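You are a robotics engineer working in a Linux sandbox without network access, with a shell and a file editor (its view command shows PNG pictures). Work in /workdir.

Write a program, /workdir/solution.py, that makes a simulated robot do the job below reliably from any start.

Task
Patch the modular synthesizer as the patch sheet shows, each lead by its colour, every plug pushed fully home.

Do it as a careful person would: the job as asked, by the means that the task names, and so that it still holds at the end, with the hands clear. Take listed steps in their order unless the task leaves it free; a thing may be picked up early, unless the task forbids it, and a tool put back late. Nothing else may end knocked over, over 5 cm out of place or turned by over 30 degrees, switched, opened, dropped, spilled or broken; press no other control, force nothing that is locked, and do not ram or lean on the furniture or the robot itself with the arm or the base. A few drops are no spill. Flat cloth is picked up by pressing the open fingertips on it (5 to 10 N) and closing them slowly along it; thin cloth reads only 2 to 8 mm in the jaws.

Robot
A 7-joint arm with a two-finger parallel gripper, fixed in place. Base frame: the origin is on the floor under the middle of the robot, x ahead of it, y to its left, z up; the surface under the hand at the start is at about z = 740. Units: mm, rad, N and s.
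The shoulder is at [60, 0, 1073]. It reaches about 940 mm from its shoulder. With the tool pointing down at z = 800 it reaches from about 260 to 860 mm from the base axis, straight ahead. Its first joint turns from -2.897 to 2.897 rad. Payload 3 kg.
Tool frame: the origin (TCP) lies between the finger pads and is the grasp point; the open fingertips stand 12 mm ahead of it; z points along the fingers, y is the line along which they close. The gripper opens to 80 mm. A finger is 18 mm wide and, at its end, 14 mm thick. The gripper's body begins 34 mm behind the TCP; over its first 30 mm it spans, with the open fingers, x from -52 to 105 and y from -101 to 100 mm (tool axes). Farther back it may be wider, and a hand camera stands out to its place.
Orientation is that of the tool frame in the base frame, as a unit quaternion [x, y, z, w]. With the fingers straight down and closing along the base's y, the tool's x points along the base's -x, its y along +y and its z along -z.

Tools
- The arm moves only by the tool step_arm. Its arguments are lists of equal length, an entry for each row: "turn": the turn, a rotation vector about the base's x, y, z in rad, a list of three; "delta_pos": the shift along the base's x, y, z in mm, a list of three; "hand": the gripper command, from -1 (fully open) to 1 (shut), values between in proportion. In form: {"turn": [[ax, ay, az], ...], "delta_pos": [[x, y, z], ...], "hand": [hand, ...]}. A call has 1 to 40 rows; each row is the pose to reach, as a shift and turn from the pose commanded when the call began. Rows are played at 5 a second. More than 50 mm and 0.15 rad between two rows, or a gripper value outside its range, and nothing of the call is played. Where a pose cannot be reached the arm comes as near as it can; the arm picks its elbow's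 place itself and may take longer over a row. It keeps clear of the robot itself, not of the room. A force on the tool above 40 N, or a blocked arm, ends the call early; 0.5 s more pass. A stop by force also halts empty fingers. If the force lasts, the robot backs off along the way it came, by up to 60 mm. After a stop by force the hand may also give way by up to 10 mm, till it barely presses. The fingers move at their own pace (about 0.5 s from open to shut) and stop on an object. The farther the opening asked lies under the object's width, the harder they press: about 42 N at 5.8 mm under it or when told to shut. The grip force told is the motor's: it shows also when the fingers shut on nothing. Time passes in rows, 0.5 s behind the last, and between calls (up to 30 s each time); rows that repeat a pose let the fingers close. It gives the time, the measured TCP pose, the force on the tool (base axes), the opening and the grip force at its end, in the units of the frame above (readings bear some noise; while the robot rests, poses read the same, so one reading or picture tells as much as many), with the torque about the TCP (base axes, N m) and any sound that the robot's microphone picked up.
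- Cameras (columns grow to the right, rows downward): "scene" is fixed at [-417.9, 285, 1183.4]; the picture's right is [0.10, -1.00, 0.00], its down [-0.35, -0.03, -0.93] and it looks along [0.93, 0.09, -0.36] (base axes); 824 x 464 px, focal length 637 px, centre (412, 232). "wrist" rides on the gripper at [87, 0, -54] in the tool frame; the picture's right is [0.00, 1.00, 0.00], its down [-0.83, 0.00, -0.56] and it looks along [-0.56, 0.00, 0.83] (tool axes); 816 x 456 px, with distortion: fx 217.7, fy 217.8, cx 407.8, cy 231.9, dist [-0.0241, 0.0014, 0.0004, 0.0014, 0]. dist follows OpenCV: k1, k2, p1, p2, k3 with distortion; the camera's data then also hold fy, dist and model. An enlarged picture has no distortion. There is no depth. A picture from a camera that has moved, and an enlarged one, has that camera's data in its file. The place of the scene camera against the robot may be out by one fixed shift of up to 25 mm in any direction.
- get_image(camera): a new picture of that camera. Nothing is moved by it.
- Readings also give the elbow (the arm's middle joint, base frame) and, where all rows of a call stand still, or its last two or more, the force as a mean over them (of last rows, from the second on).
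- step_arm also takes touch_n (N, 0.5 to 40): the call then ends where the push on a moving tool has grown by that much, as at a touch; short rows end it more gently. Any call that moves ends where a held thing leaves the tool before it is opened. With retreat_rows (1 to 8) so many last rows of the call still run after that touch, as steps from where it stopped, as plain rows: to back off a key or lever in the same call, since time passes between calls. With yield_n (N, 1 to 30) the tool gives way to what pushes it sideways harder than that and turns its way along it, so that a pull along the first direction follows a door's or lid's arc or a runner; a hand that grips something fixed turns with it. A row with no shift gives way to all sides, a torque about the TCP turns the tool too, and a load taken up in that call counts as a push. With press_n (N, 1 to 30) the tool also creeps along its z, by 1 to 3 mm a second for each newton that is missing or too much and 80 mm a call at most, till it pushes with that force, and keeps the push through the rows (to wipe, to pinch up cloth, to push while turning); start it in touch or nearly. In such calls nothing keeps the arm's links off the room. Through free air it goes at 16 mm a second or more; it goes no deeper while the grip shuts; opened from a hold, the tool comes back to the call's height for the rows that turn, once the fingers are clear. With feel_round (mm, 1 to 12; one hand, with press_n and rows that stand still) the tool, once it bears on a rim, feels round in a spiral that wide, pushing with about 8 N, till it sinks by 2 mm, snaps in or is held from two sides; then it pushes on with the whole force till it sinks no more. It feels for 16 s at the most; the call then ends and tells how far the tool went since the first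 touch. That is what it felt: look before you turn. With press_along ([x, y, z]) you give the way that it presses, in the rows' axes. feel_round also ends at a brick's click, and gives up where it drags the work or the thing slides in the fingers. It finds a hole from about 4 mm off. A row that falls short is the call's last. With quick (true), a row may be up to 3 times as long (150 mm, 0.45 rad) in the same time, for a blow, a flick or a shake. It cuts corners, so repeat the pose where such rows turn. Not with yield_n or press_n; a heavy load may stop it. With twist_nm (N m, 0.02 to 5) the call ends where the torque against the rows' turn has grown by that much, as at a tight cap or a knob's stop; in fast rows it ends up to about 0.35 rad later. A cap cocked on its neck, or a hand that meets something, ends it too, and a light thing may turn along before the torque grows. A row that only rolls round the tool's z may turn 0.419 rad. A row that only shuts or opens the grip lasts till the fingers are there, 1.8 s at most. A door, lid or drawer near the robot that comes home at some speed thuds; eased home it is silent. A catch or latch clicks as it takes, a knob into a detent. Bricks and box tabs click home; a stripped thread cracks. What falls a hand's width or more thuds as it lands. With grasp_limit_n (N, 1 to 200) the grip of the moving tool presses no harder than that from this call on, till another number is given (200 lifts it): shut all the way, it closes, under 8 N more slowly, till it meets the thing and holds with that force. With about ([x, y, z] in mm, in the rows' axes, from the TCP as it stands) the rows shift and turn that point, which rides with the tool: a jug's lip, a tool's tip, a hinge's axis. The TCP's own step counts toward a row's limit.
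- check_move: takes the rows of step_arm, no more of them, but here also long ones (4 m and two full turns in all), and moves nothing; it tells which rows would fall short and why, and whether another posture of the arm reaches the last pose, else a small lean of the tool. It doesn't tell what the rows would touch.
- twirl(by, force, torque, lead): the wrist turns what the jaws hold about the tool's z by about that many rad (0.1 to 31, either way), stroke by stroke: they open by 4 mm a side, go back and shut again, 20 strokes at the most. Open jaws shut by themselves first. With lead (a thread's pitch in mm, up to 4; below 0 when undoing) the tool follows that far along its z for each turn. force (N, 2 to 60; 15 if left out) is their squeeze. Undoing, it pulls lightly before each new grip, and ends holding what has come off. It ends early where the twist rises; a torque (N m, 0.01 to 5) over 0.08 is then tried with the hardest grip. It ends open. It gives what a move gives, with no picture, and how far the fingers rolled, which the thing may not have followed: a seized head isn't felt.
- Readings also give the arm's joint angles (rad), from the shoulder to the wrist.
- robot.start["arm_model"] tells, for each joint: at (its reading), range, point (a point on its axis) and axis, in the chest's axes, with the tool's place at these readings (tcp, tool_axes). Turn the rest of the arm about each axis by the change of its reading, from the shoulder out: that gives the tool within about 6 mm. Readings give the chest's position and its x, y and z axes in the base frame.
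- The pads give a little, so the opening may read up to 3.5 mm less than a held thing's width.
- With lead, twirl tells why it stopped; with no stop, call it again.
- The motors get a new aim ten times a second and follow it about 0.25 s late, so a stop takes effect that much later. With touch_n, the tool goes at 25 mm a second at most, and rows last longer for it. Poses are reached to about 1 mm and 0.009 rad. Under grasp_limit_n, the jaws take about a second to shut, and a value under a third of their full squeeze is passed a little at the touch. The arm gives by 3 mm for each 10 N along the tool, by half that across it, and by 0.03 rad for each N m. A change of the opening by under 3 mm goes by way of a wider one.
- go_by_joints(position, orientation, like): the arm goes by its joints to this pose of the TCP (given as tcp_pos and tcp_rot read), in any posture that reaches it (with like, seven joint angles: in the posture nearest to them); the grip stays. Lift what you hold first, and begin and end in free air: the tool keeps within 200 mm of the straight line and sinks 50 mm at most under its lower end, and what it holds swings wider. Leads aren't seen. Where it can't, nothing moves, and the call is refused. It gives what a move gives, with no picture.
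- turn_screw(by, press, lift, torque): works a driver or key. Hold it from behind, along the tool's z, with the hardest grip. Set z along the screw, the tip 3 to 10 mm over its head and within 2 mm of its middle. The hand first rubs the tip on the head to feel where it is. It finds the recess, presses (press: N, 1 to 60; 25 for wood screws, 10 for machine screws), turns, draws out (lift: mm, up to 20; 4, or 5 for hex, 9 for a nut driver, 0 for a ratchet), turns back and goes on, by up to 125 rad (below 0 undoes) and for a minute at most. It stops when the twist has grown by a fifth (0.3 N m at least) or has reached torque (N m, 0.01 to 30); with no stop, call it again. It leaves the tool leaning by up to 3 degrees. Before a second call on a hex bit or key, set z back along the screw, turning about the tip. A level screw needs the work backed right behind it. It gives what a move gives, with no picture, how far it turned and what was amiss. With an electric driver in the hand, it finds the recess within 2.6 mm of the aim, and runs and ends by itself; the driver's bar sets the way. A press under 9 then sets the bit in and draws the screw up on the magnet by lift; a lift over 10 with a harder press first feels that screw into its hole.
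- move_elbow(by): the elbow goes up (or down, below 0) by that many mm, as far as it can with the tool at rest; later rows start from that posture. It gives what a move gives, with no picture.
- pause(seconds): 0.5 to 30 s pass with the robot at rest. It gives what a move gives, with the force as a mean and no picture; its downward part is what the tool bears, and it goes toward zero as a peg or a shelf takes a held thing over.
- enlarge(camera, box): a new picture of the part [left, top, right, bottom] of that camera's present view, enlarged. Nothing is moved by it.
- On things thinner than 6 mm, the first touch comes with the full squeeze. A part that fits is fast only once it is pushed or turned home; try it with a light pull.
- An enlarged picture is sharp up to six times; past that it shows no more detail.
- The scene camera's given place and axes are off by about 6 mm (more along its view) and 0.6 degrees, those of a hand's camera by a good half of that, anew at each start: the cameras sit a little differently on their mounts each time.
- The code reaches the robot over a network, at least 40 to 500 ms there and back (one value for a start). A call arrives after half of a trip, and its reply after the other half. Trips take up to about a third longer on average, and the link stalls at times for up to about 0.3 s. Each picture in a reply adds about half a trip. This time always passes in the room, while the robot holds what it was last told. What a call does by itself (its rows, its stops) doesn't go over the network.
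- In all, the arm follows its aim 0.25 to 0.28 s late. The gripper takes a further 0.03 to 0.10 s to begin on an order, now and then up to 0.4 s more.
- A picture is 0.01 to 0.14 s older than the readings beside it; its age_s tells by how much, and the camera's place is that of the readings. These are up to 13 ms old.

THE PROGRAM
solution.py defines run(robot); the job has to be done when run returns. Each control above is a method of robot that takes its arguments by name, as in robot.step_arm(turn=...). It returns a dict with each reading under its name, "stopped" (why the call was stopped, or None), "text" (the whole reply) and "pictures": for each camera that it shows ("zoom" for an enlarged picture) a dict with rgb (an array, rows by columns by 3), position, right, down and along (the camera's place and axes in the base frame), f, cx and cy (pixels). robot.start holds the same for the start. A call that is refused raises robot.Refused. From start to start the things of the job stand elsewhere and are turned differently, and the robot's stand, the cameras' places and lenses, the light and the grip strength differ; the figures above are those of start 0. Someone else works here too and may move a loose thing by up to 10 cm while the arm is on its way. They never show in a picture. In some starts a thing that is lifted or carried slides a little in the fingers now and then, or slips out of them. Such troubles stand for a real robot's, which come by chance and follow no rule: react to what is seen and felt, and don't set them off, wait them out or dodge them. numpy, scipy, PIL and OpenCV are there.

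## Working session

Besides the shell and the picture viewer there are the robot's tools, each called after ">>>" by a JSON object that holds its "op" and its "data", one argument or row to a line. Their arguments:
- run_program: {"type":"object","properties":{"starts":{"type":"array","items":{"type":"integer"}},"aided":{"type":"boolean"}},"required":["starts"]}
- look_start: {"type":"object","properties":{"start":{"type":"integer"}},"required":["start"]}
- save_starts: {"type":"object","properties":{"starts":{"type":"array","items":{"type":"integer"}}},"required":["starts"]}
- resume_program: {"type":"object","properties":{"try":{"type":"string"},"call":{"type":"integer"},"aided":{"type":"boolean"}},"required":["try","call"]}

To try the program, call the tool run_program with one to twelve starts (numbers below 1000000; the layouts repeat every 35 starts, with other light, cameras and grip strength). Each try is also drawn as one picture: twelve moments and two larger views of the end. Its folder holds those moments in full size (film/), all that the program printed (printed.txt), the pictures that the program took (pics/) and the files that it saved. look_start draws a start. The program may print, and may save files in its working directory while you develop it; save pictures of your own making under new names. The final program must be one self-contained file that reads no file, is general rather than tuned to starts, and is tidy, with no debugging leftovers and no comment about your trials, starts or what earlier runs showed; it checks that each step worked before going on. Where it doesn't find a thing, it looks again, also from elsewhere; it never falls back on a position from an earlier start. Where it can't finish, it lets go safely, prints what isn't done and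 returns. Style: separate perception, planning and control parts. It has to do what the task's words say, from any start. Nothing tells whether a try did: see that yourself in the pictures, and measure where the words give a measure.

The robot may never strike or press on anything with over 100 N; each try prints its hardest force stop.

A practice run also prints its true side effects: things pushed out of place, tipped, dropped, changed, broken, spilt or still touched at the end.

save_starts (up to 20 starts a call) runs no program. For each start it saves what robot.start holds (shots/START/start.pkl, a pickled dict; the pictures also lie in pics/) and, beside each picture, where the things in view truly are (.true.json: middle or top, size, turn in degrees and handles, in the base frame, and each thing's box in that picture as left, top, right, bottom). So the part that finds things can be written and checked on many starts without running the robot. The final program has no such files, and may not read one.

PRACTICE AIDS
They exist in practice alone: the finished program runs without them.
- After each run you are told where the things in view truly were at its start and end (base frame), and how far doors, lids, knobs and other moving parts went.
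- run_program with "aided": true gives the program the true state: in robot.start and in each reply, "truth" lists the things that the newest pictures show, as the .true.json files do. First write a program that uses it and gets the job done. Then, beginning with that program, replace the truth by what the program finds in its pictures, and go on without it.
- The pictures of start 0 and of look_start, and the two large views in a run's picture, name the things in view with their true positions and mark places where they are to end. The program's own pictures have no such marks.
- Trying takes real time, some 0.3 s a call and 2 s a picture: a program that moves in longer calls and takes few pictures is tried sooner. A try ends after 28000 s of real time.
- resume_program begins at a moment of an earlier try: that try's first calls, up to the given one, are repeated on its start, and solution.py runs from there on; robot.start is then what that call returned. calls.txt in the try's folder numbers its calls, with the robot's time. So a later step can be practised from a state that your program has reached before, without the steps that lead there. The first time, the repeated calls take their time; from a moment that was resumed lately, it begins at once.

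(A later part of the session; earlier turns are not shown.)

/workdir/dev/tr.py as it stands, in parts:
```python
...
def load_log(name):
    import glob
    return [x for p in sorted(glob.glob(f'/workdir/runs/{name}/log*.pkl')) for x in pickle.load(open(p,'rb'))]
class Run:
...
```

```bash
cd /workdir && cat src/d_plug.py | sed -n 200,291p; cat dev/tr.py; cat dev/t_show.py
```

```text
        above = trial.at(np.array([PIN_LENGTH, BARREL_END]))[:, 2] - floor - BARREL_RADIUS
        return np.r_[10 * np.minimum(above, 0.0), 0.7 * np.tanh(above / 1.5)]

    return fit_plug(views, shades, plug, resting)


def lead_points(views, shades, table, around, reach, heights, step):
    """Points near `around` where two views show a lead."""
    grids = np.array([plane_grid(flat_pose(around[0], around[1], table + height, 0.0), reach, reach, step) for height in heights])
    return grids[best_two([view.sample(shade, grids) for view, shade in zip(views, shades)]) > 0.5]


def without(view, shade, plug):
    """A colour map with this plug rubbed out."""
    points, outside, _ = plug_outline(plug, view.pose.p)
    return cv2.fillConvexPoly(shade.copy(), cv2.convexHull(view.project(points + 1.2 * outside).round().astype(np.int32)), 0.0)


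def seated_gap(view, shade, mouth):
    """How far the barrel of a plug in the jack at `mouth` is from the panel; None if no such plug shows."""
    near = level(view.pose.p - mouth)
    heights = np.arange(-8.0, 34.0, 0.25)

    def coloured(ahead, aside):
        return view.sample(shade, mouth + ahead * near + np.outer(aside, np.cross(UP, near))[:, None] + np.outer(heights, UP))

    face, beside = coloured(BARREL_RADIUS - 0.7, (-2.0, 0.0, 2.0)).mean(0), coloured(0.0, (-8.5, 8.5)).min(0)
    gaps = np.arange(-2.0, PIN_LENGTH, 0.25)
    foot = [face[np.abs(heights - gap - 2) < 2].mean() - face[np.abs(heights - gap + 2) < 2].mean() for gap in gaps]
    body = [(face - beside)[np.abs(heights - gap - 10) < 10].mean() for gap in gaps]
    best = int(np.argmax(np.add(foot, body)))
    return float(gaps[best]) if foot[best] > 0.55 and body[best] > 0.6 else None


def spot_held(view, shade, tool, guess):
    """The rough pose of the plug between the jaws, in the tool frame, from where its colour ends and from its creases."""
    eye, aside = tool.into(view.pose.p) * [1, 0, 1], np.arange(-10.0, 10.1, 0.25)
    sights = np.arange(-30.0, 42.0, 0.1) / 110 + np.radians(45)

    def rays(angles):
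        return np.stack([-np.sin(angles), 0 * angles, np.cos(angles)], -1)

    def sight_of(points):
        return np.arctan2(eye[0] - points[:, 0], points[:, 2] - eye[2])

    strip = tool.out(eye + 110 * rays(sights)[:, None] + np.outer(aside, [0, 1, 0]))
    colour = view.sample(shade, strip)
    middle = max(aside[np.abs(aside) < 3], key=lambda y: colour.sum(0) @ np.interp(np.abs(aside - y), (4, 7, 9), (1, -1, 0)))
    core, wide = (np.abs(aside - middle) < half for half in (0.9, 4.0))
    line, full = colour[:, core].mean(1), ndimage.uniform_filter1d(colour[:, wide].mean(1), 81, origin=-40)
    starts = (np.roll(line, -8) - np.roll(line, 8)) * full
    front = 8 + np.argmax(ndimage.uniform_filter1d(starts, 17)[8:-8])
    if starts[front] < 0.4:
        return None
    light = ndimage.gaussian_filter1d(np.log(view.sample(view.rgb, strip[:, core]).max(-1) + 8.0).mean(1), 1.0)

    dips, ranges = (grid.ravel() for grid in np.meshgrid(np.radians(np.arange(-40, 125, 0.5)), np.arange(75.0, 140.0, 1.5)))
    ways, near = rays(dips - np.pi / 2), rays(dips - np.pi)
    from_behind = ways @ rays(sights[front]) > 0
    edge = eye + ranges[:, None] * rays(sights[front]) + [0, middle, 0]
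    tips = edge + PIN_LENGTH * ways - np.where(from_behind, BARREL_RADIUS - 0.5, PIN_RADIUS)[:, None] * near
    middles = tips - PLUG_MIDDLE * ways
    scores = plug_likeness(view, shade, tool.out(middles), ways @ tool.R.T)
    for behind, radius, width in CREASES:
        span = round(width / 0.1)
        valley = (np.roll(light, span) + np.roll(light, -span)) / 2 - light
        points = tips - behind * ways + radius * near
        visible = np.sum((points - eye) * ways, axis=1) > -5
        scores += visible * 0.35 * (np.tanh(np.interp(sight_of(points), sights, valley) / 0.1) - 0.3)
    scores -= 0.1 * np.min([box_distance(tips - behind * ways, [-9, -9, -10], [9, 9, FINGER_END]) for behind in (15, 27, 39)], axis=0).clip(0)
    surprise = 0.03 * np.linalg.norm(middles - guess.middle, axis=1) + 0.8 * np.linalg.norm(ways - guess.axis, axis=1)
    best = np.argmax(scores - np.where(from_behind, 0.4, 1.0) * surprise)
    return Plug(tips[best], ways[best])


def measure_held(view, shade, tool, guess):
    """The plug between the jaws, in the tool frame, or None if the picture shows none there."""
    def refined(rough):
        def between_jaws(trial):
            held = trial.within(tool)
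            return np.r_[30 * held.axis[1], 0.02 * (held.middle - rough.middle), 0.6 * (held.axis - rough.axis)]

        if rough.axis[2] < 0.7:
            return Plug(rough.tip, rough.axis, 0.47)
        return fit_plug([view], [shade], rough.out_of(tool), between_jaws, (1.2, 0.9, 0.7, 0.5, 0.4)).within(tool)

    spotted = spot_held(view, shade, tool, guess)
    options = [refined(spotted)] if spotted else []
    if guess.axis[2] >= 0.7:
        options.append(refined(guess))
    return max((plug for plug in options if plug.support > 0.4), key=lambda plug: plug.support, default=None)

import sys,pickle; sys.path.insert(0,'/workdir/dev'); sys.path.insert(0,'/workdir')
import numpy as np, cv2, lib
from lib import *
from util import save,draw_plug
from scipy.spatial.transform import Rotation as Ro
def back(v):
    if isinstance(v,tuple):
        if v[0]=='Plug': return Plug(*v[1:])
        if v[0]=='Pose': return Pose(*v[1:])
        if v[0]=='Grasp': return Grasp(back(v[1]),v[2],back(v[3]),v[4],v[5])
        return v
    if isinstance(v,list): return [back(x) for x in v]
    return v
def load_log(name):
    import glob
    return [x for p in sorted(glob.glob(f'/workdir/runs/{name}/log*.pkl')) for x in pickle.load(open(p,'rb'))]
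class Run:
    def __init__(s,name):
        s.name=name
        s.L=load_log(name); s.T=[{k:back(v) for k,v in t.items()} for t in pickle.load(open(f'/workdir/runs/{name}/trace.pkl','rb'))]
        s.mount=s.T[-1]['mount']; s.gains=s.T[-1]['gains']; s.panel=[t['panel'] for t in s.T if t['panel']][0]
        v=s.view(0,'wrist'); p=s.pose(0); s.in_tool=Pose(p.into(v.stated.p),p.R.T@v.stated.R)
    def pose(s,i): o=s.L[i][2]; return Pose(np.array(o['tcp_pos']),Ro.from_quat(o['tcp_rot']).as_matrix())
    def view(s,i,cam=None):
        P=s.L[i][2]['pictures']; p=dict(P[cam or ('zoom' if 'zoom' in P else 'wrist')]); p['rgb']=cv2.imdecode(p['rgb'],1); v=View(p,s.mount); v.idx=i; return v
    def tool(s,v): return Pose.placing(s.in_tool.p,v.stated.p,v.stated.R@s.in_tool.R.T)
    def colour_at(s,i):
        c=[t['args'][0] for t in s.T if t['name'] in ('find_plugs','look_for_plugs') and t['n0']<=i]; return c[-1]
def f(a,n=1): return '('+','.join(('%.'+str(n)+'f')%x for x in a)+')'
def tile(ims,n):
    ims=list(ims)
    while len(ims)%n: ims.append(ims[0]*0)
    return np.vstack([np.hstack(ims[i:i+n]) for i in range(0,len(ims),n)])
def label(im,t): cv2.putText(im,t,(5,16),0,.5,(255,255,0),1,cv2.LINE_AA); return im
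def true_held(r,i,colour):
    """truth of the held plug in the tool frame around call i (centre, dip from tilt)"""
    idx=[j for j in range(i-1,i+2) if j<len(r.L) and 'tcp_pos' in r.L[j][2]]
    j=idx[0]; pose=r.pose(j)
    c=[t for t in r.L[j][2]['truth'] if t['name']==colour+' patch plug']
    t=min(c,key=lambda t:np.linalg.norm(t['centre']-pose.p))
    cen=pose.into(t['centre'])
    dips=np.radians(np.arange(-60,150,.25)); ax=np.c_[np.cos(dips),0*dips,np.sin(dips)]
    tilt=np.degrees(np.arccos(-(ax@pose.R.T)[:,2]))
    e=np.abs(tilt-t['tilt']); cand=[k for k in range(1,len(e)-1) if e[k]<=e[k-1] and e[k]<e[k+1] and e[k]<3]
    return cen,[float(np.degrees(dips[k])) for k in cand]
def plot(series,xs,W=900,H=110,marks=()):
    im=np.full((H,W,3),255,np.uint8)
    X=lambda x:(np.asarray(x)-xs[0])/(xs[-1]-xs[0])*(W-1)
    for m in range(int(np.ceil(xs[0])),int(xs[-1])+1):
        cv2.line(im,(int(X(m)),0),(int(X(m)),H if m%5==0 else 5),(200,200,200) if m not in marks else (0,200,0),1)
    for m in marks: cv2.line(im,(int(X(m)),0),(int(X(m)),H),(0,200,0),1)
    for y,c in zip(series,[(0,0,0),(255,0,0),(0,0,255)]):
        y=np.asarray(y); y=(y-y.min())/(np.ptp(y)+1e-9)
        cv2.polylines(im,[np.c_[X(xs),(1-y)*(H-6)+3].astype(np.int32)],False,c,1,cv2.LINE_AA)
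    return im
def steady_truth(r,i,colour):
    """averages the in-hand truth over the calls around i in which the plug is held hard"""
    def ok(j): return 0<=j<len(r.L) and ('tcp_pos' not in r.L[j][2] or (r.L[j][2]['finger_force']>0.8*max(o.get('finger_force',0) for _,_,o,_ in r.L) and 'press_n' not in r.L[j][1] and r.L[j][1].get('touch_n',0)<12))
    a=b=i
    if not ok(i-1): a=b=i-1
    while ok(a-1): a-=1
    while ok(b+1): b+=1
    cs=[];dips=np.radians(np.arange(-30,130,.25)); ax=np.c_[np.cos(dips),0*dips,np.sin(dips)]; err=0
    for j in range(a,b+1):
        if 'tcp_pos' not in r.L[j][2]: continue
        pose=r.pose(j); t=min([t for t in r.L[j][2]['truth'] if t['name']==colour+' patch plug'],key=lambda t:np.linalg.norm(t['centre']-pose.p))
        cs.append(pose.into(t['centre'])); err=err+np.minimum((np.degrees(np.arccos(np.clip(-(ax@pose.R.T)[:,2],-1,1)))-t['tilt'])**2,30)
    err=err+0.004*np.abs(np.degrees(dips)-75); d=dips[np.argmin(err)]; a=np.array([np.cos(d),0,np.sin(d)])
    return Plug(np.mean(cs,0)+25*a,a)
import sys; sys.path.insert(0,'/workdir/dev')
from tr import *
ims=[]
for a in sys.argv[1:]:
    n,idx=a.split(':'); r=Run(n)
    for i in idx.split(','):
        v=r.view(int(i)); ims.append(label(cv2.resize(v.rgb.copy(),(816,456)),f'{n} {i}'))
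save('v/x.png',tile(ims,2))
```

```bash
cd /workdir && cat > dev/t_g.py <<'E'
from tr import *
r=Run('038_start169')
for i in (259,260,261,262,263,264,265,269,290,400,len(r.L)-2,len(r.L)-1):
    n,k,o,dt=r.L[i]
    if 'truth' not in o: continue
    g=[t for t in o['truth'] if t['name']=='green patch plug']
    print(i,n,[(list(t['centre']),t.get('tilt')) for t in g], o.get('tcp_pos'),o.get('contact_force'))
for i in (260,261,262): print(r.L[i][1]); print(r.L[i][2]['text'][:900])
print(r.L[-1][2]['truth'])
E
python3 dev/t_g.py; cat runs/038_start169/printed.txt | tail -12 | cut -c1-300
```

```text
259 step_arm [([571.0, 16.0, 803.0], 1), ([612.0, -148.0, 822.0], 2)] [612.1, -153.5, 840.0] [0.6, 0.5, 0.4]
260 step_arm [([571.0, 16.0, 803.0], 1), ([612.0, -147.0, 809.0], 4)] [612.5, -153.4, 826.5] [-2.4, 1.5, 7.6]
261 step_arm [([571.0, 16.0, 803.0], 1), ([612.0, -147.0, 805.0], 3)] [612.7, -152.7, 822.6] [-1.9, 1.1, -3.5]
262 step_arm [([571.0, 16.0, 803.0], 1), ([612.0, -147.0, 805.0], 3)] [612.6, -152.7, 822.4] [-2.3, 1.0, 1.7]
263 step_arm [([571.0, 16.0, 803.0], 1), ([612.0, -146.0, 805.0], 1)] [612.6, -153.1, 821.5] [0.2, 0.5, 0.2]
264 step_arm [([571.0, 16.0, 803.0], 1), ([612.0, -146.0, 805.0], 1)] [615.0, -186.8, 922.1] [-0.2, 0.0, -0.4]
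265 step_arm [([571.0, 16.0, 803.0], 1), ([612.0, -146.0, 805.0], 1)] [508.2, -293.8, 942.9] [0.3, 0.2, 0.1]
269 step_arm [([571.0, 16.0, 803.0], 1), ([612.0, -146.0, 805.0], 1)] [474.7, -347.6, 783.0] [-0.4, 0.0, -0.4]
290 enlarge [([569.0, 19.0, 803.0], 0), ([603.0, -144.0, 805.0], 0)] None None
400 enlarge [([569.0, 19.0, 803.0], 0), ([603.0, -144.0, 805.0], 0)] None None
414 enlarge [([569.0, 19.0, 803.0], 0), ([603.0, -144.0, 805.0], 0)] None None
415 step_arm [([569.0, 19.0, 803.0], 0), ([603.0, -144.0, 805.0], 0)] [477.8, -97.6, 1060.9] [-0.4, -0.2, 0.4]
{'turn': [[0.0, 0.0, 0.0], [0.0, 0.0, 0.0], [0.0, 0.0, 0.0], [0.0, 0.0, 0.0], [0.0, 0.0, 0.0], [0.0, 0.0, 0.0]], 'delta_pos': [[0.0, 0.0, -2.0], [0.0, 0.0, -5.0], [0.0, 0.0, -8.0], [0.0, 0.0, -11.0], [0.0, 0.0, -14.0], [0.0, 0.0, -17.0]], 'hand': [1.0, 1.0, 1.0, 1.0, 1.0, 1.0], 'touch_n': 12.0}
time: 606.0
tcp_pos: [612.5, -153.4, 826.5]
tcp_rot: [0.731, -0.672, -0.088, -0.083]
contact_force: [-2.4, 1.5, 7.6]
moment: [0.1, 0.08, 0.03]
finger_gap: 9.9
finger_force: 32.2
joint angles: [0.23, 0.588, -0.569, 2.012, 0.735, 0.857, -2.485]
elbow: [296.8, 9.3, 1297.7]
joints allow a turn about the tool's z of: [4.712, -2.269]
chest position: [-0.1, -0.0, 1073.0]
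chest axes: [[1.0, 0.0, 0.0002], [0.0, 1.0, -0.0001], [-0.0002, 0.0001, 1.0]]
stops so far: 1, the hardest at 40 N
{'turn': [[2.7369375066391578e-17, -1.7347234759768075e-18, -2.1929869286828327e-19], [2.7369375066391578e-17, -1.7347234759768075e-18, -2.1929869286828327e-19], [2.7369375066391578e-17, -1.7347234759768075e-18, -2.1929869286828327e-19], [2.7369375066391578e-17, -1.7347234759768075e-18, -2.1929869286828327e-19], [2.7369375066391578e-17, -1.7347234759768075e-18, -2.1929869286828327e-19], [2.7369375066391578e-17, -1.7347234759768075e-18, -2.1929869286828327e-19], [2.7369375066391578e-17, -1.7347234759768075e-18, -2.1929869286828327e-19], [2.7369375066391578e-17, -1.7347234759768075e-18, -2.1929869286828327e-19], [2.7369375066391578e-17, -1.7347234759768075e-18, -2.1929869286828327e-19]], 'delta_pos': [[0.0, 0.0, -1.9141443013002117], [0.0, 0.0, -3.8282886026004235], [0.0, 0.0, -5.7424329039005215], [0.0, 0.0, -7.656577205200733], [0.0, 0.0, -9.570721506500945], [0.0, 0.0, -11.484865807801157], [0.0, 0.0, -13.399010109101255], [0.0, 0.0, -15.313154410401467], [0.0, 0.0, -17.22729871170168]], 'hand': [1.0, 1.0, 1.0, 1.0, 1.0, 1.0, 1.0, 1.0, 1.0], 'touch_n': np.float64(12.4)}
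time: 607.6
tcp_pos: [612.7, -152.7, 822.6]
tcp_rot: [0.731, -0.672, -0.087, -0.08]
contact_force: [-1.9, 1.1, -3.5]
moment: [-0.04, 0.06, -0.02]
finger_gap: 9.9
finger_force: 31.2
joint angles: [0.229, 0.595, -0.562, 2.012, 0.735, 0.846, -2.482]
elbow: [297.0, 11.1, 1295.9]
joints allow a turn about the tool's z of: [4.712, -2.269]
chest position: [0.1, -0.1, 1073.0]
chest axes: [[1.0, 0.0, 0.0], [0.0, 1.0, 0.0], [0.0, 0.0, 1.0]]
heard: snap
stops so far: 1, the hardest at 40 N
stopped in row 5: the force on the tool changed by as much as was asked; the commanded pose now lies on the row's line, as far along as the tool got
{'turn': [[0.0, 0.0, 0.0]], 'delta_pos': [[0.5659866571211296, 0.5860088236630929, -2.674169192018894]], 'hand': [1.0]}
time: 608.5
tcp_pos: [612.6, -152.7, 822.4]
tcp_rot: [0.731, -0.672, -0.087, -0.081]
contact_force: [-2.3, 1.0, 1.7]
moment: [-0.02, 0.05, 0.01]
finger_gap: 9.9
finger_force: 32.0
joint angles: [0.227, 0.595, -0.56, 2.012, 0.737, 0.845, -2.482]
elbow: [299.8, 11.6, 1295.4]
joints allow a turn about the tool's z of: [4.712, -2.269]
chest position: [-0.0, -0.1, 1073.0]
chest axes: [[1.0, 0.0, 0.0001], [0.0, 1.0, 0.0], [-0.0001, 0.0, 1.0]]
stops so far: 1, the hardest at 40 N
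[{'name': 'blue patch lead', 'centre': [561.0, 11.0, 815.0], 'corners': [[596.0, 54.0, 826.0], [500.0, 19.0, 804.0], [506.0, -5.0, 795.0], [615.0, -15.0, 842.0]], 'top_z': 849.0}, {'name': 'blue patch plug', 'centre': [596.0, 53.0, 803.0], 'size': [11.0, 11.0, 50.0], 'yaw': 131.0, 'tilt': 0, 'foot_top_z': [778.0, 828.0]}, {'name': 'blue patch plug', 'centre': [598.0, -12.0, 803.0], 'size': [11.0, 11.0, 50.0], 'yaw': -41.0, 'tilt': 0, 'foot_top_z': [778.0, 828.0]}, {'name': 'red patch lead', 'centre': [611.0, -9.0, 827.0], 'corners': [[643.0, 42.0, 795.0], [542.0, -14.0, 831.0], [599.0, -79.0, 836.0], [661.0, 25.0, 801.0]], 'top_z': 850.0}, {'name': 'red patch plug', 'centre': [542.0, -14.0, 803.0], 'size': [11.0, 11.0, 50.0], 'yaw': 8.0, 'tilt': 0, 'foot_top_z': [778.0, 828.0]}, {'name': 'red patch plug', 'centre': [600.0, -78.0, 803.0], 'size': [11.0, 11.0, 50.0], 'yaw': 124.0, 'tilt': 0, 'foot_top_z': [778.0, 828.0]}, {'name': 'green patch lead', 'centre': [584.0, -22.0, 846.0], 'corners': [[606.0, 61.0, 831.0], [583.0, 54.0, 822.0], [602.0, -146.0, 847.0], [603.0, -146.0, 837.0]], 'top_z': 863.0}, {'name': 'green patch plug', 'centre': [569.0, 19.0, 803.0], 'size': [11.0, 11.0, 50.0], 'yaw': 59.0, 'tilt': 0, 'foot_top_z': [778.0, 828.0]}, {'name': 'green patch plug', 'centre': [603.0, -144.0, 805.0], 'size': [11.0, 11.0, 50.0], 'yaw': 110.0, 'tilt': 0, 'foot_top_z': [780.0, 830.0]}, {'name': 'orange patch lead', 'centre': [551.0, -120.0, 863.0], 'corners': [[520.0, -70.0, 867.0], [503.0, -84.0, 895.0], [605.0, -213.0, 845.0], [605.0, -210.0, 826.0]], 'top_z': 903.0}, {'name': 'orange patch plug', 'centre': [544.0, -80.0, 803.0], 'size': [11.0, 11.0, 50.0], 'yaw': 136.0, 'tilt': 0, 'foot_top_z': [778.0, 828.0]}, {'name': 'orange patch plug', 'centre': [605.0, -210.0, 803.0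], 'size': [11.0, 11.0, 50.0], 'yaw': 169.0, 'tilt': 0, 'foot_top_z': [778.0, 828.0]}, {'name': 'purple patch lead', 'centre': [614.0, -181.0, 855.0], 'corners': [[673.0, -147.0, 857.0], [544.0, -146.0, 840.0], [579.0, -246.0, 835.0], [676.0, -168.0, 850.0]], 'top_z': 866.0}, {'name': 'purple patch plug', 'centre': [547.0, -146.0, 803.0], 'size': [11.0, 11.0, 50.0], 'yaw': 101.0, 'tilt': 1, 'foot_top_z': [778.0, 828.0]}, {'name': 'purple patch plug', 'centre': [578.0, -245.0, 803.0], 'size': [11.0, 11.0, 50.0], 'yaw': -143.0, 'tilt': 0, 'foot_top_z': [778.0, 828.0]}, {'name': 'modular synthesizer', 'centre': [589.0, -96.0, 768.0], 'size': [358.0, 146.0, 56.0], 'yaw': -88.0, 'tilt': 0, 'foot_top_z': [740.0, 796.0]}]










                                                                                                                                                                                                                                                                                                            
RESULT 10 t 1001.7
```

```bash
cd /workdir && cat > dev/t_snap.py <<'E'
from tr import *
for name in sys.argv[1:]:
    L=load_log(name); print('==',name)
    for i,(n,k,o,dt) in enumerate(L):
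        if 'snap' in str(o.get('heard')) and 'truth' in o:
            p=np.array(o['tcp_pos'])
            out=[]
            for j in range(i-1,i+5):
                oo=L[j][2]
                if 'tcp_pos' not in oo or 'truth' not in oo: continue
                t=min([t for t in oo['truth'] if 'plug' in t['name']],key=lambda t:np.linalg.norm(np.array(t['centre'])-p+[0,0,18]))
                out.append(f"z{t['centre'][2]:.0f}/{oo['tcp_pos'][2]-p[2]:+.1f}/F{oo['contact_force'][2]:.0f}")
            print(i,'stop' if o['stopped'] else 'full',*out)
E
python3 dev/t_snap.py 038_start169 038_start107 038_start108 038_start131 | cut -c1-200; python3 dev/s.py 038_start131 | cut -c1-420
```

```text
== 038_start169
49 stop z808/+5.5/F7 z803/+0.0/F1 z803/+0.0/F6 z803/+0.1/F1 z803/+95.9/F-1 z803/+175.7/F1
102 stop z808/+4.6/F9 z803/+0.0/F2 z803/+0.0/F6 z803/-0.1/F-0 z803/+96.5/F0 z803/+124.8/F0
130 stop z808/+4.8/F6 z803/+0.0/F-0 z803/-0.1/F4 z803/+0.3/F1 z803/+96.9/F-0 z803/+131.3/F0
158 stop z808/+4.7/F6 z803/+0.0/F1 z803/-0.1/F7 z803/-0.1/F-0 z803/+97.7/F-0 z803/+172.2/F-0
194 stop z809/+5.4/F6 z804/+0.0/F2 z803/-0.2/F8 z804/+0.2/F0 z804/+96.5/F-1 z804/+127.5/F-0
225 stop z808/+4.6/F10 z803/+0.0/F1 z803/+0.0/F5 z803/+0.4/F2 z803/+96.5/F1 z803/+174.6/F0
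261 stop z809/+3.9/F8 z805/+0.0/F-4 z805/-0.2/F2 z805/-1.1/F0 z805/+99.5/F-0 z805/+120.3/F0
306 stop z809/+5.8/F5 z803/+0.0/F1 z803/+0.0/F6 z803/+0.0/F-0 z803/+96.9/F0 z803/+175.9/F-1
340 stop z808/+5.3/F8 z803/+0.0/F1 z803/+0.0/F7 z803/+0.1/F-0 z803/+96.9/F-1 z803/+124.6/F-0
369 stop z809/+6.6/F6 z803/+0.0/F-0 z803/+0.0/F4 z803/+0.1/F0 z803/+97.6/F-1 z803/+174.0/F0
403 stop z809/+6.2/F5 z803/+0.0/F1 z803/+0.0/F8 z803/+0.7/F2 z803/+96.8/F-0 z803/+142.1/F-1
== 038_start107
47 stop z808/+4.7/F9 z803/+0.0/F0 z803/-0.1/F6 z803/-0.1/F0 z803/+96.4/F0 z803/+176.9/F0
81 stop z807/+4.2/F9 z803/+0.0/F2 z803/+0.0/F8 z803/+0.0/F-1 z803/+96.7/F-0 z803/+127.8/F-0
109 stop z808/+4.6/F8 z803/+0.0/F2 z803/+0.0/F7 z803/-0.1/F0 z803/+95.7/F1 z803/+169.7/F0
146 stop z808/+4.7/F8 z803/+0.0/F2 z803/+0.0/F9 z803/+0.0/F-0 z803/+97.8/F1 z803/+124.5/F0
174 stop z808/+5.3/F7 z803/+0.0/F0 z803/+0.0/F5 z803/+0.0/F2 z803/+99.0/F1 z803/+127.1/F-0
204 stop z808/+4.8/F8 z803/+0.0/F2 z803/+0.0/F7 z803/+0.2/F0 z803/+96.4/F0 z803/+174.3/F0
239 stop z808/+4.4/F9 z803/+0.0/F2 z803/-0.1/F7 z803/-0.1/F1 z803/+96.0/F0 z803/+123.0/F0
267 stop z809/+5.9/F6 z803/+0.0/F1 z803/+0.0/F6 z803/-0.1/F0 z803/+96.0/F0 z803/+122.2/F-1
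295 stop z809/+5.7/F6 z803/+0.0/F2 z803/+0.0/F7 z803/-0.1/F-0 z803/+97.6/F-1 z803/+170.6/F0
338 stop z808/+5.8/F7 z803/+0.0/F2 z803/+0.0/F6 z803/-0.1/F-1 z803/+98.2/F-1 z803/+121.6/F0
369 stop z808/+5.1/F6 z803/+0.0/F2 z803/+0.0/F7 z803/+0.1/F0 z803/+97.8/F0 z803/+124.6/F0
397 stop z809/+6.1/F5 z803/+0.0/F1 z803/+0.0/F7 z803/-0.1/F-0 z803/+98.8/F-1 z803/+176.5/F0
436 stop z808/+4.6/F9 z803/+0.0/F2 z803/+0.0/F8 z803/+0.1/F0 z803/+98.5/F0 z803/+140.9/F0
== 038_start108
46 stop z808/+4.7/F7 z803/+0.0/F2 z803/+0.0/F8 z803/-0.1/F-0 z803/+96.8/F0 z803/+174.9/F-0
81 stop z808/+5.1/F7 z803/+0.0/F2 z803/+0.0/F8 z803/+0.0/F0 z803/+97.4/F1 z803/+122.3/F0
109 stop z807/+4.3/F9 z803/+0.0/F-1 z803/+0.0/F8 z803/+0.1/F1 z803/+98.0/F-0 z803/+125.7/F-1
137 stop z807/+4.4/F10 z803/+0.0/F0 z803/+0.0/F8 z803/-0.1/F0 z803/+96.8/F1 z803/+169.2/F-1
174 stop z807/+4.0/F8 z803/+0.0/F0 z803/-0.1/F6 z803/-0.1/F0 z803/+97.4/F-0 z803/+122.4/F1
202 stop z809/+5.7/F6 z803/+0.0/F0 z803/-0.1/F10 z803/-0.1/F0 z803/+97.5/F0 z803/+123.9/F0
234 stop z807/+4.3/F11 z803/+0.0/F0 z803/+0.0/F6 z803/+0.4/F2 z803/+96.4/F0 z803/+174.1/F-0
270 stop z808/+4.8/F7 z803/+0.0/F2 z803/+0.0/F10 z803/+0.0/F-1 z803/+97.4/F-0 z803/+120.8/F-1
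300 stop z808/+4.9/F10 z803/+0.0/F1 z803/-0.1/F8 z803/-0.1/F0 z803/+97.2/F1 z803/+169.6/F0
334 stop z808/+4.2/F9 z803/+0.0/F1 z803/-0.1/F10 z803/-0.1/F0 z803/+96.0/F-1 z803/+120.5/F1
362 stop z807/+4.3/F0 z803/+0.0/F2 z803/+0.0/F6 z803/-0.1/F0 z803/+97.4/F0 z803/+174.3/F0
396 stop z809/+5.6/F5 z803/+0.0/F1 z803/-0.1/F8 z803/+0.1/F0 z803/+97.5/F-1 z803/+137.6/F0
== 038_start131
46 stop z807/+4.0/F10 z803/+0.0/F1 z803/+0.0/F7 z803/+0.2/F2 z803/+98.4/F1 z803/+176.6/F1
81 stop z807/+4.3/F11 z803/+0.0/F1 z803/-0.1/F4 z803/-0.3/F-1 z803/+97.1/F0 z803/+123.1/F0
109 stop z808/+5.1/F7 z803/+0.0/F3 z803/+0.0/F5 z803/+0.0/F0 z803/+100.0/F0 z803/+125.7/F1
140 full z807/+5.8/F0 z803/+0.0/F18 z803/+0.0/F8 z803/+0.0/F1 z803/+99.2/F-1 z803/+175.8/F0
175 stop z808/+5.4/F5 z803/+0.0/F1 z803/-0.1/F8 z803/-0.1/F-0 z803/+97.8/F0 z803/+123.4/F-1
204 stop z808/+5.3/F8 z803/+0.0/F2 z803/+0.0/F6 z803/-0.1/F0 z803/+95.5/F0 z803/+121.9/F-0
235 full z807/+6.8/F3 z803/+0.0/F19 z803/+0.0/F6 z803/+0.6/F2 z803/+97.8/F-0 z803/+125.0/F-0
263 stop z808/+4.1/F9 z803/+0.0/F3 z803/-0.1/F7 z803/+0.1/F1 z803/+96.9/F-1 z803/+177.2/F0
378 stop z808/+6.2/F8 z803/+0.0/F1 z803/+0.0/F4 z803/+0.0/F-1 z803/+97.0/F0 z803/+122.9/F-1
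451 stop z809/+5.1/F6 z804/+0.0/F2 z804/+0.0/F10 z804/+0.9/F2 z804/+97.3/F0 z804/+180.7/F1
520 stop z809/+5.8/F5 z803/+0.0/F1 z803/+0.0/F5 z803/+0.2/F1 z803/+99.6/F0 z803/+122.4/F-0
549 stop z808/+5.2/F7 z803/+0.0/F2 z803/+0.0/F7 z803/+0.0/F-0 z803/+96.6/F-0 z803/+174.3/F-0
583 stop z808/+5.8/F7 z803/+0.0/F-1 z803/+0.0/F5 z803/+0.3/F1 z803/+98.4/F-1 z803/+123.3/F0
612 stop z809/+5.9/F5 z803/+0.0/F1 z803/-0.1/F5 z803/+0.0/F0 z803/+99.2/F1 z803/+176.5/F-0
648 stop z808/+5.6/F8 z803/+0.0/F1 z803/-0.1/F6 z803/+0.1/F1 z803/+97.3/F0 z803/+143.4/F0
689 stop z808/+4.6/F10 z803/+0.0/F0 z803/+0.0/F4 z803/+0.1/F0 z803/+99.6/F-0 z803/+142.4/F-0
== 038_start131
L0.85,0.85 c4.0 c1.9 c2.0 grip#31 roll up(0,-0.1,0.93) IN#45t92
L0.86 c3.2 place[-296.1,-106.9] unplug#70 lay_out#73 up(0,-0.0,0.75) IN#80t180
L0.90 c0.6 c0.7 grip#94 roll up(3,-0.1,0.96) IN#108t252
L0.86,0.85 c1.7 c3.3 c1.7 grip#122 roll up(5,0.1,0.98) IN#136t321
L0.93 c4.8 place[-296.1,-106.9] unplug#164 lay_out#167 up(5,0.0,0.80) IN#174t420
L0.90 c7.5 place[-296.1,-106.9] unplug#193 lay_out#196 up(5,-0.1,0.94) IN#203t503
L0.93 c0.0 grip#217 roll up(6,0.1,0.93) IN#231t578
L0.86 c0.2 grip#248 roll up(1,-0.2,0.93) IN#262t653
L0.92 c2.8 c2.7 <<The green lead: something is under the hand.>> overlook#286 L0.88 c4.2 place[-296.1,-106.9] unplug#306 carry#309 pull_clear#311 carry#314 pull_clear#316 carry#319 pull_clear#321 carry#324 pull_clear#326 carry#329 pull_clear#331 lay_out#331 carry#334 carry#337 pull_clear#337 pull_clear#337 pull_clear#337 pull_clear#337 pull_clear#337 <<The green lead: it is caught under the case.>> place[-296.1,-106.
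L0.81,0.78 None c2.5 c2.4 grip#391 carry#394 carry#397 pull_clear#397 pull_clear#397 pull_clear#397 pull_clear#397 pull_clear#397 roll! <<The green lead: it is caught under the case.>> place[-296.1,-106.9] carry#400 carry#403 pull_clear#403 pull_clear#403 pull_clear#403 pull_clear#403 pull_clear#403 put_down#406 overlook#409 L0.91 c4.1 L0.91,0.77 c0.9 c4.1 grip#429 carry#432 carry#435 pull_clear#436 roll up(1,0.1,0.9
L0.52 c3.2 <<The green lead: the plug is not as it was seen.>> overlook#469 L0.86 c4.8 c4.7 grip#479 carry#482 carry#485 pull_clear#485 pull_clear#485 pull_clear#485 pull_clear#485 pull_clear#485 roll! <<The green lead: it is caught under the case.>> place[-296.1,-106.9] put_down#489 overlook#492 L0.85 c1.4 place[-296.1,-106.9] unplug#507 lay_out#510 up(1,-0.0,0.84) IN#519t1304
L0.85,0.79 c0.0 grip#533 roll up(12,-0.0,0.89) IN#548t1380
L0.86 c2.5 c2.7 grip#568 roll up(8,-0.0,0.92) IN#582t1467
L0.76,0.76 c0.0 grip#596 roll up(13,-0.1,0.89) IN#611t1540
L0.86 c0.0 grip#631 roll up(11,-0.1,0.96) IN#647t1623
inspect{} L0.92 c1.1 c1.2 c1.1 grip#669 overlook#674 roll up(9,0.1,0.82) IN#688t1734
inspect{} <<The patch is done.>> <<real time 2406 s, calls 698>> <<RESULT 10 t 1753.7>>
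odd: 291:move_e 348:POP 534:move_e 604:move_e 672:move_e 675:move_e
```

```bash
cd /workdir && python3 dev/s.py 038_start131 | sed -n 10,12p | cut -c380-1200; python3 dev/calls.py 038_start131 276-286 303-350 | grep -v -E "enlarge|get_image" | cut -c1-170; python3 dev/t_show.py 038_start131:289,292,294,296 2>&1 | tail -1; python3 dev/calls.py 038_start131 286-300 | cut -c1-40
```

```text
ught under the case.>> place[-296.1,-106.9] carry#340 carry#343 pull_clear#343 pull_clear#343 pull_clear#343 pull_clear#343 pull_clear#343 put_down#346 overlook#351 inspect{3: 9.5} unplug#370 up(3,-0.0,0.77) IN#377t896
arry#435 pull_clear#436 roll up(1,0.1,0.90) IN#450t1094
4
277 t690 r28 d(-28,52,-156) h0.28  -> (-64.4,-111.3,-7.7) y-13 z(2,9) F(0,-1,1) g29.0/0  
279 t692 r2 d(-0,0,-12) h0.28  -> (-63.3,-109.0,-18.5) y-13 z(2,9) F(1,-1,0) g29.0/0  |g(8.1,1.1,26.1)t92 z746
280 t694 r14 d(0,0,-21) h0.28 touch=2.5 -> (-62.8,-109.1,-33.8) y-12 z(2,9) F(1,-0,1) g29.0/0 stopped in row 10: the force on th |g(7.6,-1.3,11.0)t92 z746
281 t696 r7 d(0,0,-4) h0.28 touch=2.5 -> (-62.8,-108.9,-34.0) y-12 z(2,9) F(-1,-0,0) g29.0/0 stopped in row 3:  |g(7.6,-1.2,10.8)t92 z746
282 t698 r7 d(0,0,-4) h0.28 touch=2.5 -> (-62.6,-108.8,-33.9) y-12 z(2,9) F(-0,-1,-0) g29.0/0 stopped in row 4:  |g(7.6,-1.0,10.9)t92 z746
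283 t699 r2 d(0,0,30) h0.28  -> (-62.4,-109.1,-3.9) y-12 z(2,9) F(-0,0,-0) g29.0/0  
284 t700 r1 d(0,0,0) h0.50  -> (-62.5,-108.9,-4.0) y-12 z(2,9) F(1,1,-1) g19.7/0  
285 t704 r17 d(-0,39,204) h0.50  -> (-62.8,-69.6,200.2) y-90 z(0,0) F(-0,-0,-0) g19.7/0  

304 t744 r17 d(-16,15,-55) h0.50 touch=6.0 -> (-112.7,-16.1,27.4) y-45 z(-0,0) F(1,-1,0) g19.8/0  |g(-2.2,2.7,14.9)t1 z803
305 t750 r1 d(0,0,0) h1.00 lim=200.0 -> (-113.0,-16.4,27.6) y-45 z(-0,-0) F(-1,-2,0) g11.8/25  |g(-2.2,1.2,15.1)t2 z803
306 t752 r7 d(0,0,25) h1.00 touch=25.0 -> (-113.2,-16.1,52.7) y-45 z(-0,0) F(0,0,-1) g11.8/25 heard: pop |g(-1.8,1.3,15.2)t2 z828
307 t756 r28 d(-181,-91,311) h1.00 touch=7.0 -> (-112.1,-13.6,126.5) y-45 z(-0,0) F(2,1,-4) g11.9/25 stopped in row 3:  |g(-1.7,0.9,15.0)t2 z902
308 t758 r5 d(0,0,6) h1.00  -> (-112.4,-14.2,129.8) y-45 z(-0,-0) F(3,1,-7) g11.9/25  |g(-2.0,1.1,15.3)t2 z905
309 t759 r2 d(-3,-3,-48) h1.00  -> (-116.7,-16.9,84.8) y-45 z(-0,0) F(0,-1,-0) g11.8/25  |g(-2.0,1.2,14.3)t2 z861
310 t763 r16 d(-302,220,-73) h1.00 touch=11.0 -> (-154.5,15.4,67.5) y-65 z(1,-0) F(10,-1,-1) g12.1/24 stopped in row 3:  |g(3.7,1.1,14.0)t18 z844
311 t765 r2 d(22,-19,10) h1.00  -> (-136.1,-1.9,77.3) y-52 z(-0,-0) F(0,-0,-1) g12.2/25  |g(4.3,1.6,13.8)t17 z854
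312 t767 r29 d(-163,-104,286) h1.00 touch=7.0 -> (-136.9,-4.0,116.3) y-53 z(-0,-0) F(3,1,-4) g12.3/25 stopped in row 3:  |g(4.2,1.7,13.8)t18 z893
313 t769 r5 d(0,0,6) h1.00  -> (-135.6,-4.7,120.9) y-53 z(-0,-0) F(6,-1,-7) g12.3/26  |g(3.8,1.1,14.4)t18 z897
314 t770 r2 d(4,0,-45) h1.00  -> (-135.1,-5.2,77.8) y-52 z(-0,0) F(-0,-1,1) g12.3/25  |g(4.2,1.3,14.3)t17 z854
315 t774 r11 d(-285,-153,-69) h1.00 touch=11.0 -> (-170.6,-24.5,55.4) y-54 z(0,0) F(9,1,-2) g12.4/25 stopped in row 2:  |g(3.7,0.9,13.9)t17 z832
316 t776 r2 d(38,21,22) h1.00  -> (-136.1,-4.8,79.3) y-52 z(-0,0) F(-2,1,0) g12.2/25  |g(4.1,0.8,13.8)t17 z856
317 t778 r29 d(-163,-104,286) h1.00 touch=7.0 -> (-134.8,-5.6,118.4) y-52 z(-0,-0) F(3,-2,-4) g11.9/25 stopped in row 3:  |g(3.6,1.3,13.9)t17 z895
318 t780 r5 d(0,0,6) h1.00  -> (-135.3,-5.5,121.8) y-52 z(-0,-0) F(6,0,-9) g12.2/25  |g(4.0,1.8,14.3)t18 z898
319 t781 r2 d(0,0,-47) h1.00  -> (-136.1,-3.1,78.8) y-52 z(-0,0) F(-1,0,0) g12.0/25  |g(4.3,1.0,14.3)t17 z855
320 t785 r11 d(-299,-128,-69) h1.00 touch=11.0 -> (-171.0,-18.9,59.8) y-55 z(0,0) F(7,0,-0) g12.5/25 stopped in row 2:  |g(4.2,1.3,14.3)t17 z836
321 t786 r2 d(39,15,17) h1.00  -> (-135.6,-4.3,79.2) y-52 z(-0,0) F(-0,-1,-0) g12.0/25  |g(4.2,1.5,13.7)t17 z856
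322 t789 r29 d(-163,-104,286) h1.00 touch=7.0 -> (-134.7,-3.5,118.2) y-52 z(-0,0) F(4,0,-3) g11.9/23 stopped in row 3:  |g(4.2,1.7,13.7)t17 z895
323 t791 r5 d(0,0,6) h1.00  -> (-134.3,-4.2,122.4) y-52 z(-0,-0) F(6,1,-9) g12.2/25  |g(4.3,1.5,13.9)t17 z899
324 t792 r2 d(0,0,-47) h1.00  -> (-136.1,-3.6,80.0) y-52 z(-0,0) F(0,-0,0) g12.1/25  |g(4.1,1.6,14.5)t17 z856
325 t796 r11 d(-294,-147,-69) h1.00 touch=11.0 -> (-171.5,-20.2,62.5) y-55 z(-0,0) F(8,1,-3) g12.1/25 stopped in row 2:  |g(4.6,1.0,14.0)t17 z839
326 t797 r2 d(37,17,17) h1.00  -> (-135.1,-1.8,80.8) y-52 z(-0,0) F(-1,-0,-0) g12.1/26  |g(4.6,1.6,14.3)t17 z857
327 t800 r29 d(-163,-104,286) h1.00 touch=7.0 -> (-132.9,-3.4,118.9) y-52 z(-0,0) F(3,-0,-5) g11.5/25 stopped in row 2:  |g(3.9,1.1,13.4)t17 z896
328 t802 r5 d(0,0,6) h1.00  -> (-133.2,-4.3,122.8) y-52 z(-0,-0) F(5,-0,-8) g11.5/25  |g(4.4,0.2,13.3)t17 z900
329 t803 r2 d(0,0,-48) h1.00  -> (-135.4,-2.3,78.9) y-52 z(-0,0) F(-0,-0,0) g11.5/25  |g(4.5,1.0,14.4)t17 z855
330 t807 r16 d(-254,-200,-69) h1.00 touch=11.0 -> (-175.6,-31.6,54.6) y-78 z(-0,0) F(6,1,-1) g11.4/25 stopped in row 4:  |g(3.8,1.1,14.1)t17 z831
331 t808 r2 d(15,9,9) h1.00  -> (-162.4,-24.5,62.6) y-68 z(-0,-0) F(0,-0,-1) g11.3/25  |g(3.7,1.2,14.1)t17 z839
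332 t810 r8 d(46,7,87) h1.00 touch=3.5 -> (-162.4,-23.4,85.2) y-68 z(-0,-0) F(3,1,-1) g11.3/25 stopped in row 2:  |g(4.4,0.6,13.7)t17 z862
333 t812 r5 d(0,0,6) h1.00  -> (-162.0,-24.2,90.0) y-68 z(-0,-0) F(4,1,-3) g11.1/25  |g(4.4,0.4,14.5)t17 z866
334 t813 r1 d(0,0,-28) h1.00  -> (-162.5,-24.7,62.2) y-68 z(-0,-0) F(-1,-0,0) g11.0/25  |g(4.5,0.7,13.7)t17 z839
335 t815 r11 d(46,7,87) h1.00 touch=3.5 -> (-162.2,-23.6,84.3) y-68 z(-0,-0) F(2,0,-1) g11.0/25 stopped in row 1:  |g(4.1,0.8,13.8)t17 z861
336 t816 r5 d(0,0,6) h1.00  -> (-162.8,-23.9,89.0) y-68 z(-0,-0) F(4,1,-3) g11.7/25  |g(4.4,1.0,13.5)t17 z866
337 t818 r1 d(0,0,-27) h1.00  -> (-163.6,-22.7,63.8) y-68 z(-0,0) F(0,-1,-1) g11.3/25  |g(3.9,1.4,14.3)t17 z840
338 t826 r19 d(-108,-63,-48) h1.00 touch=3.5 -> (-162.0,-24.3,84.9) y-68 z(-0,-0) F(3,-0,-2) g11.3/25 stopped in row 1:  |g(4.4,0.3,14.4)t17 z861
339 t828 r5 d(0,0,6) h1.00  -> (-161.9,-24.2,90.3) y-68 z(-0,-0) F(4,-1,-4) g11.3/25  |g(4.4,0.5,13.8)t17 z867
340 t828 r1 d(0,0,-28) h1.00  -> (-162.7,-24.0,63.2) y-68 z(-0,-0) F(-1,-0,-0) g11.2/25  |g(3.9,0.2,13.7)t17 z840
341 t831 r23 d(-108,-63,-48) h1.00 touch=3.5 -> (-160.1,-22.8,89.2) y-68 z(-0,-0) F(2,1,-2) g11.3/25 stopped in row 2:  |g(4.3,0.8,13.7)t17 z866
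342 t832 r5 d(0,0,6) h1.00  -> (-160.5,-22.7,93.9) y-68 z(-0,-0) F(5,1,-3) g11.3/25  |g(4.5,0.5,13.4)t17 z871
343 t833 r1 d(0,0,-32) h1.00  -> (-162.0,-24.1,62.4) y-68 z(-0,-0) F(-0,0,-0) g11.3/25  |g(3.6,0.8,13.9)t17 z839
344 t841 r20 d(0,0,-98) h1.00 touch=3.0 -> (-162.6,-24.3,38.5) y-68 z(-0,-0) F(1,1,-0) g11.2/25 stopped in row 6:  |g(4.9,0.8,12.0)t20 z817
345 t842 r1 d(0,0,0) h0.50  -> (-162.5,-24.4,39.4) y-68 z(-0,-0) F(0,0,0) g20.3/0  |g(-4.7,1.0,17.9)t37 z812
346 t844 r4 d(0,0,60) h0.50  -> (-162.0,-23.4,97.8) y-68 z(-0,-0) F(3,1,-3) g20.8/2  
347 t845 r1 d(0,0,0) h0.50  -> (-162.1,-23.4,97.8) y-68 z(-0,-0) F(4,1,-2) g20.8/2  
348 t847 r7 d(71,-47,101) h0.50  -> (-91.1,-69.5,202.3) y-90 z(-0,0) F(-1,0,0) g20.5/0 heard: pop 

KeyError: 'wrist'
286 enlarge
287 t709 r15 d(-26,11,-50) h0.45  -> (-8
288 enlarge
289 t711 r6 d(5,-100,0) h0.45  -> (-81.4
290 enlarge
291 t714 move_elbow by=150.0 -> (-81.9,-
292 t718 r15 d(-66,88,50) h0.45  -> (-14
293 get_image
294 t721 r8 d(150,0,0) h0.45  -> (2.2,-7
295 get_image
296 t723 r8 d(150,0,0) h0.45  -> (151.6,
297 get_image
298 t728 r13 d(-281,38,-118) h0.50  -> (
299 enlarge
300 t732 r17 d(16,15,-55) h0.50 touch=6.
```

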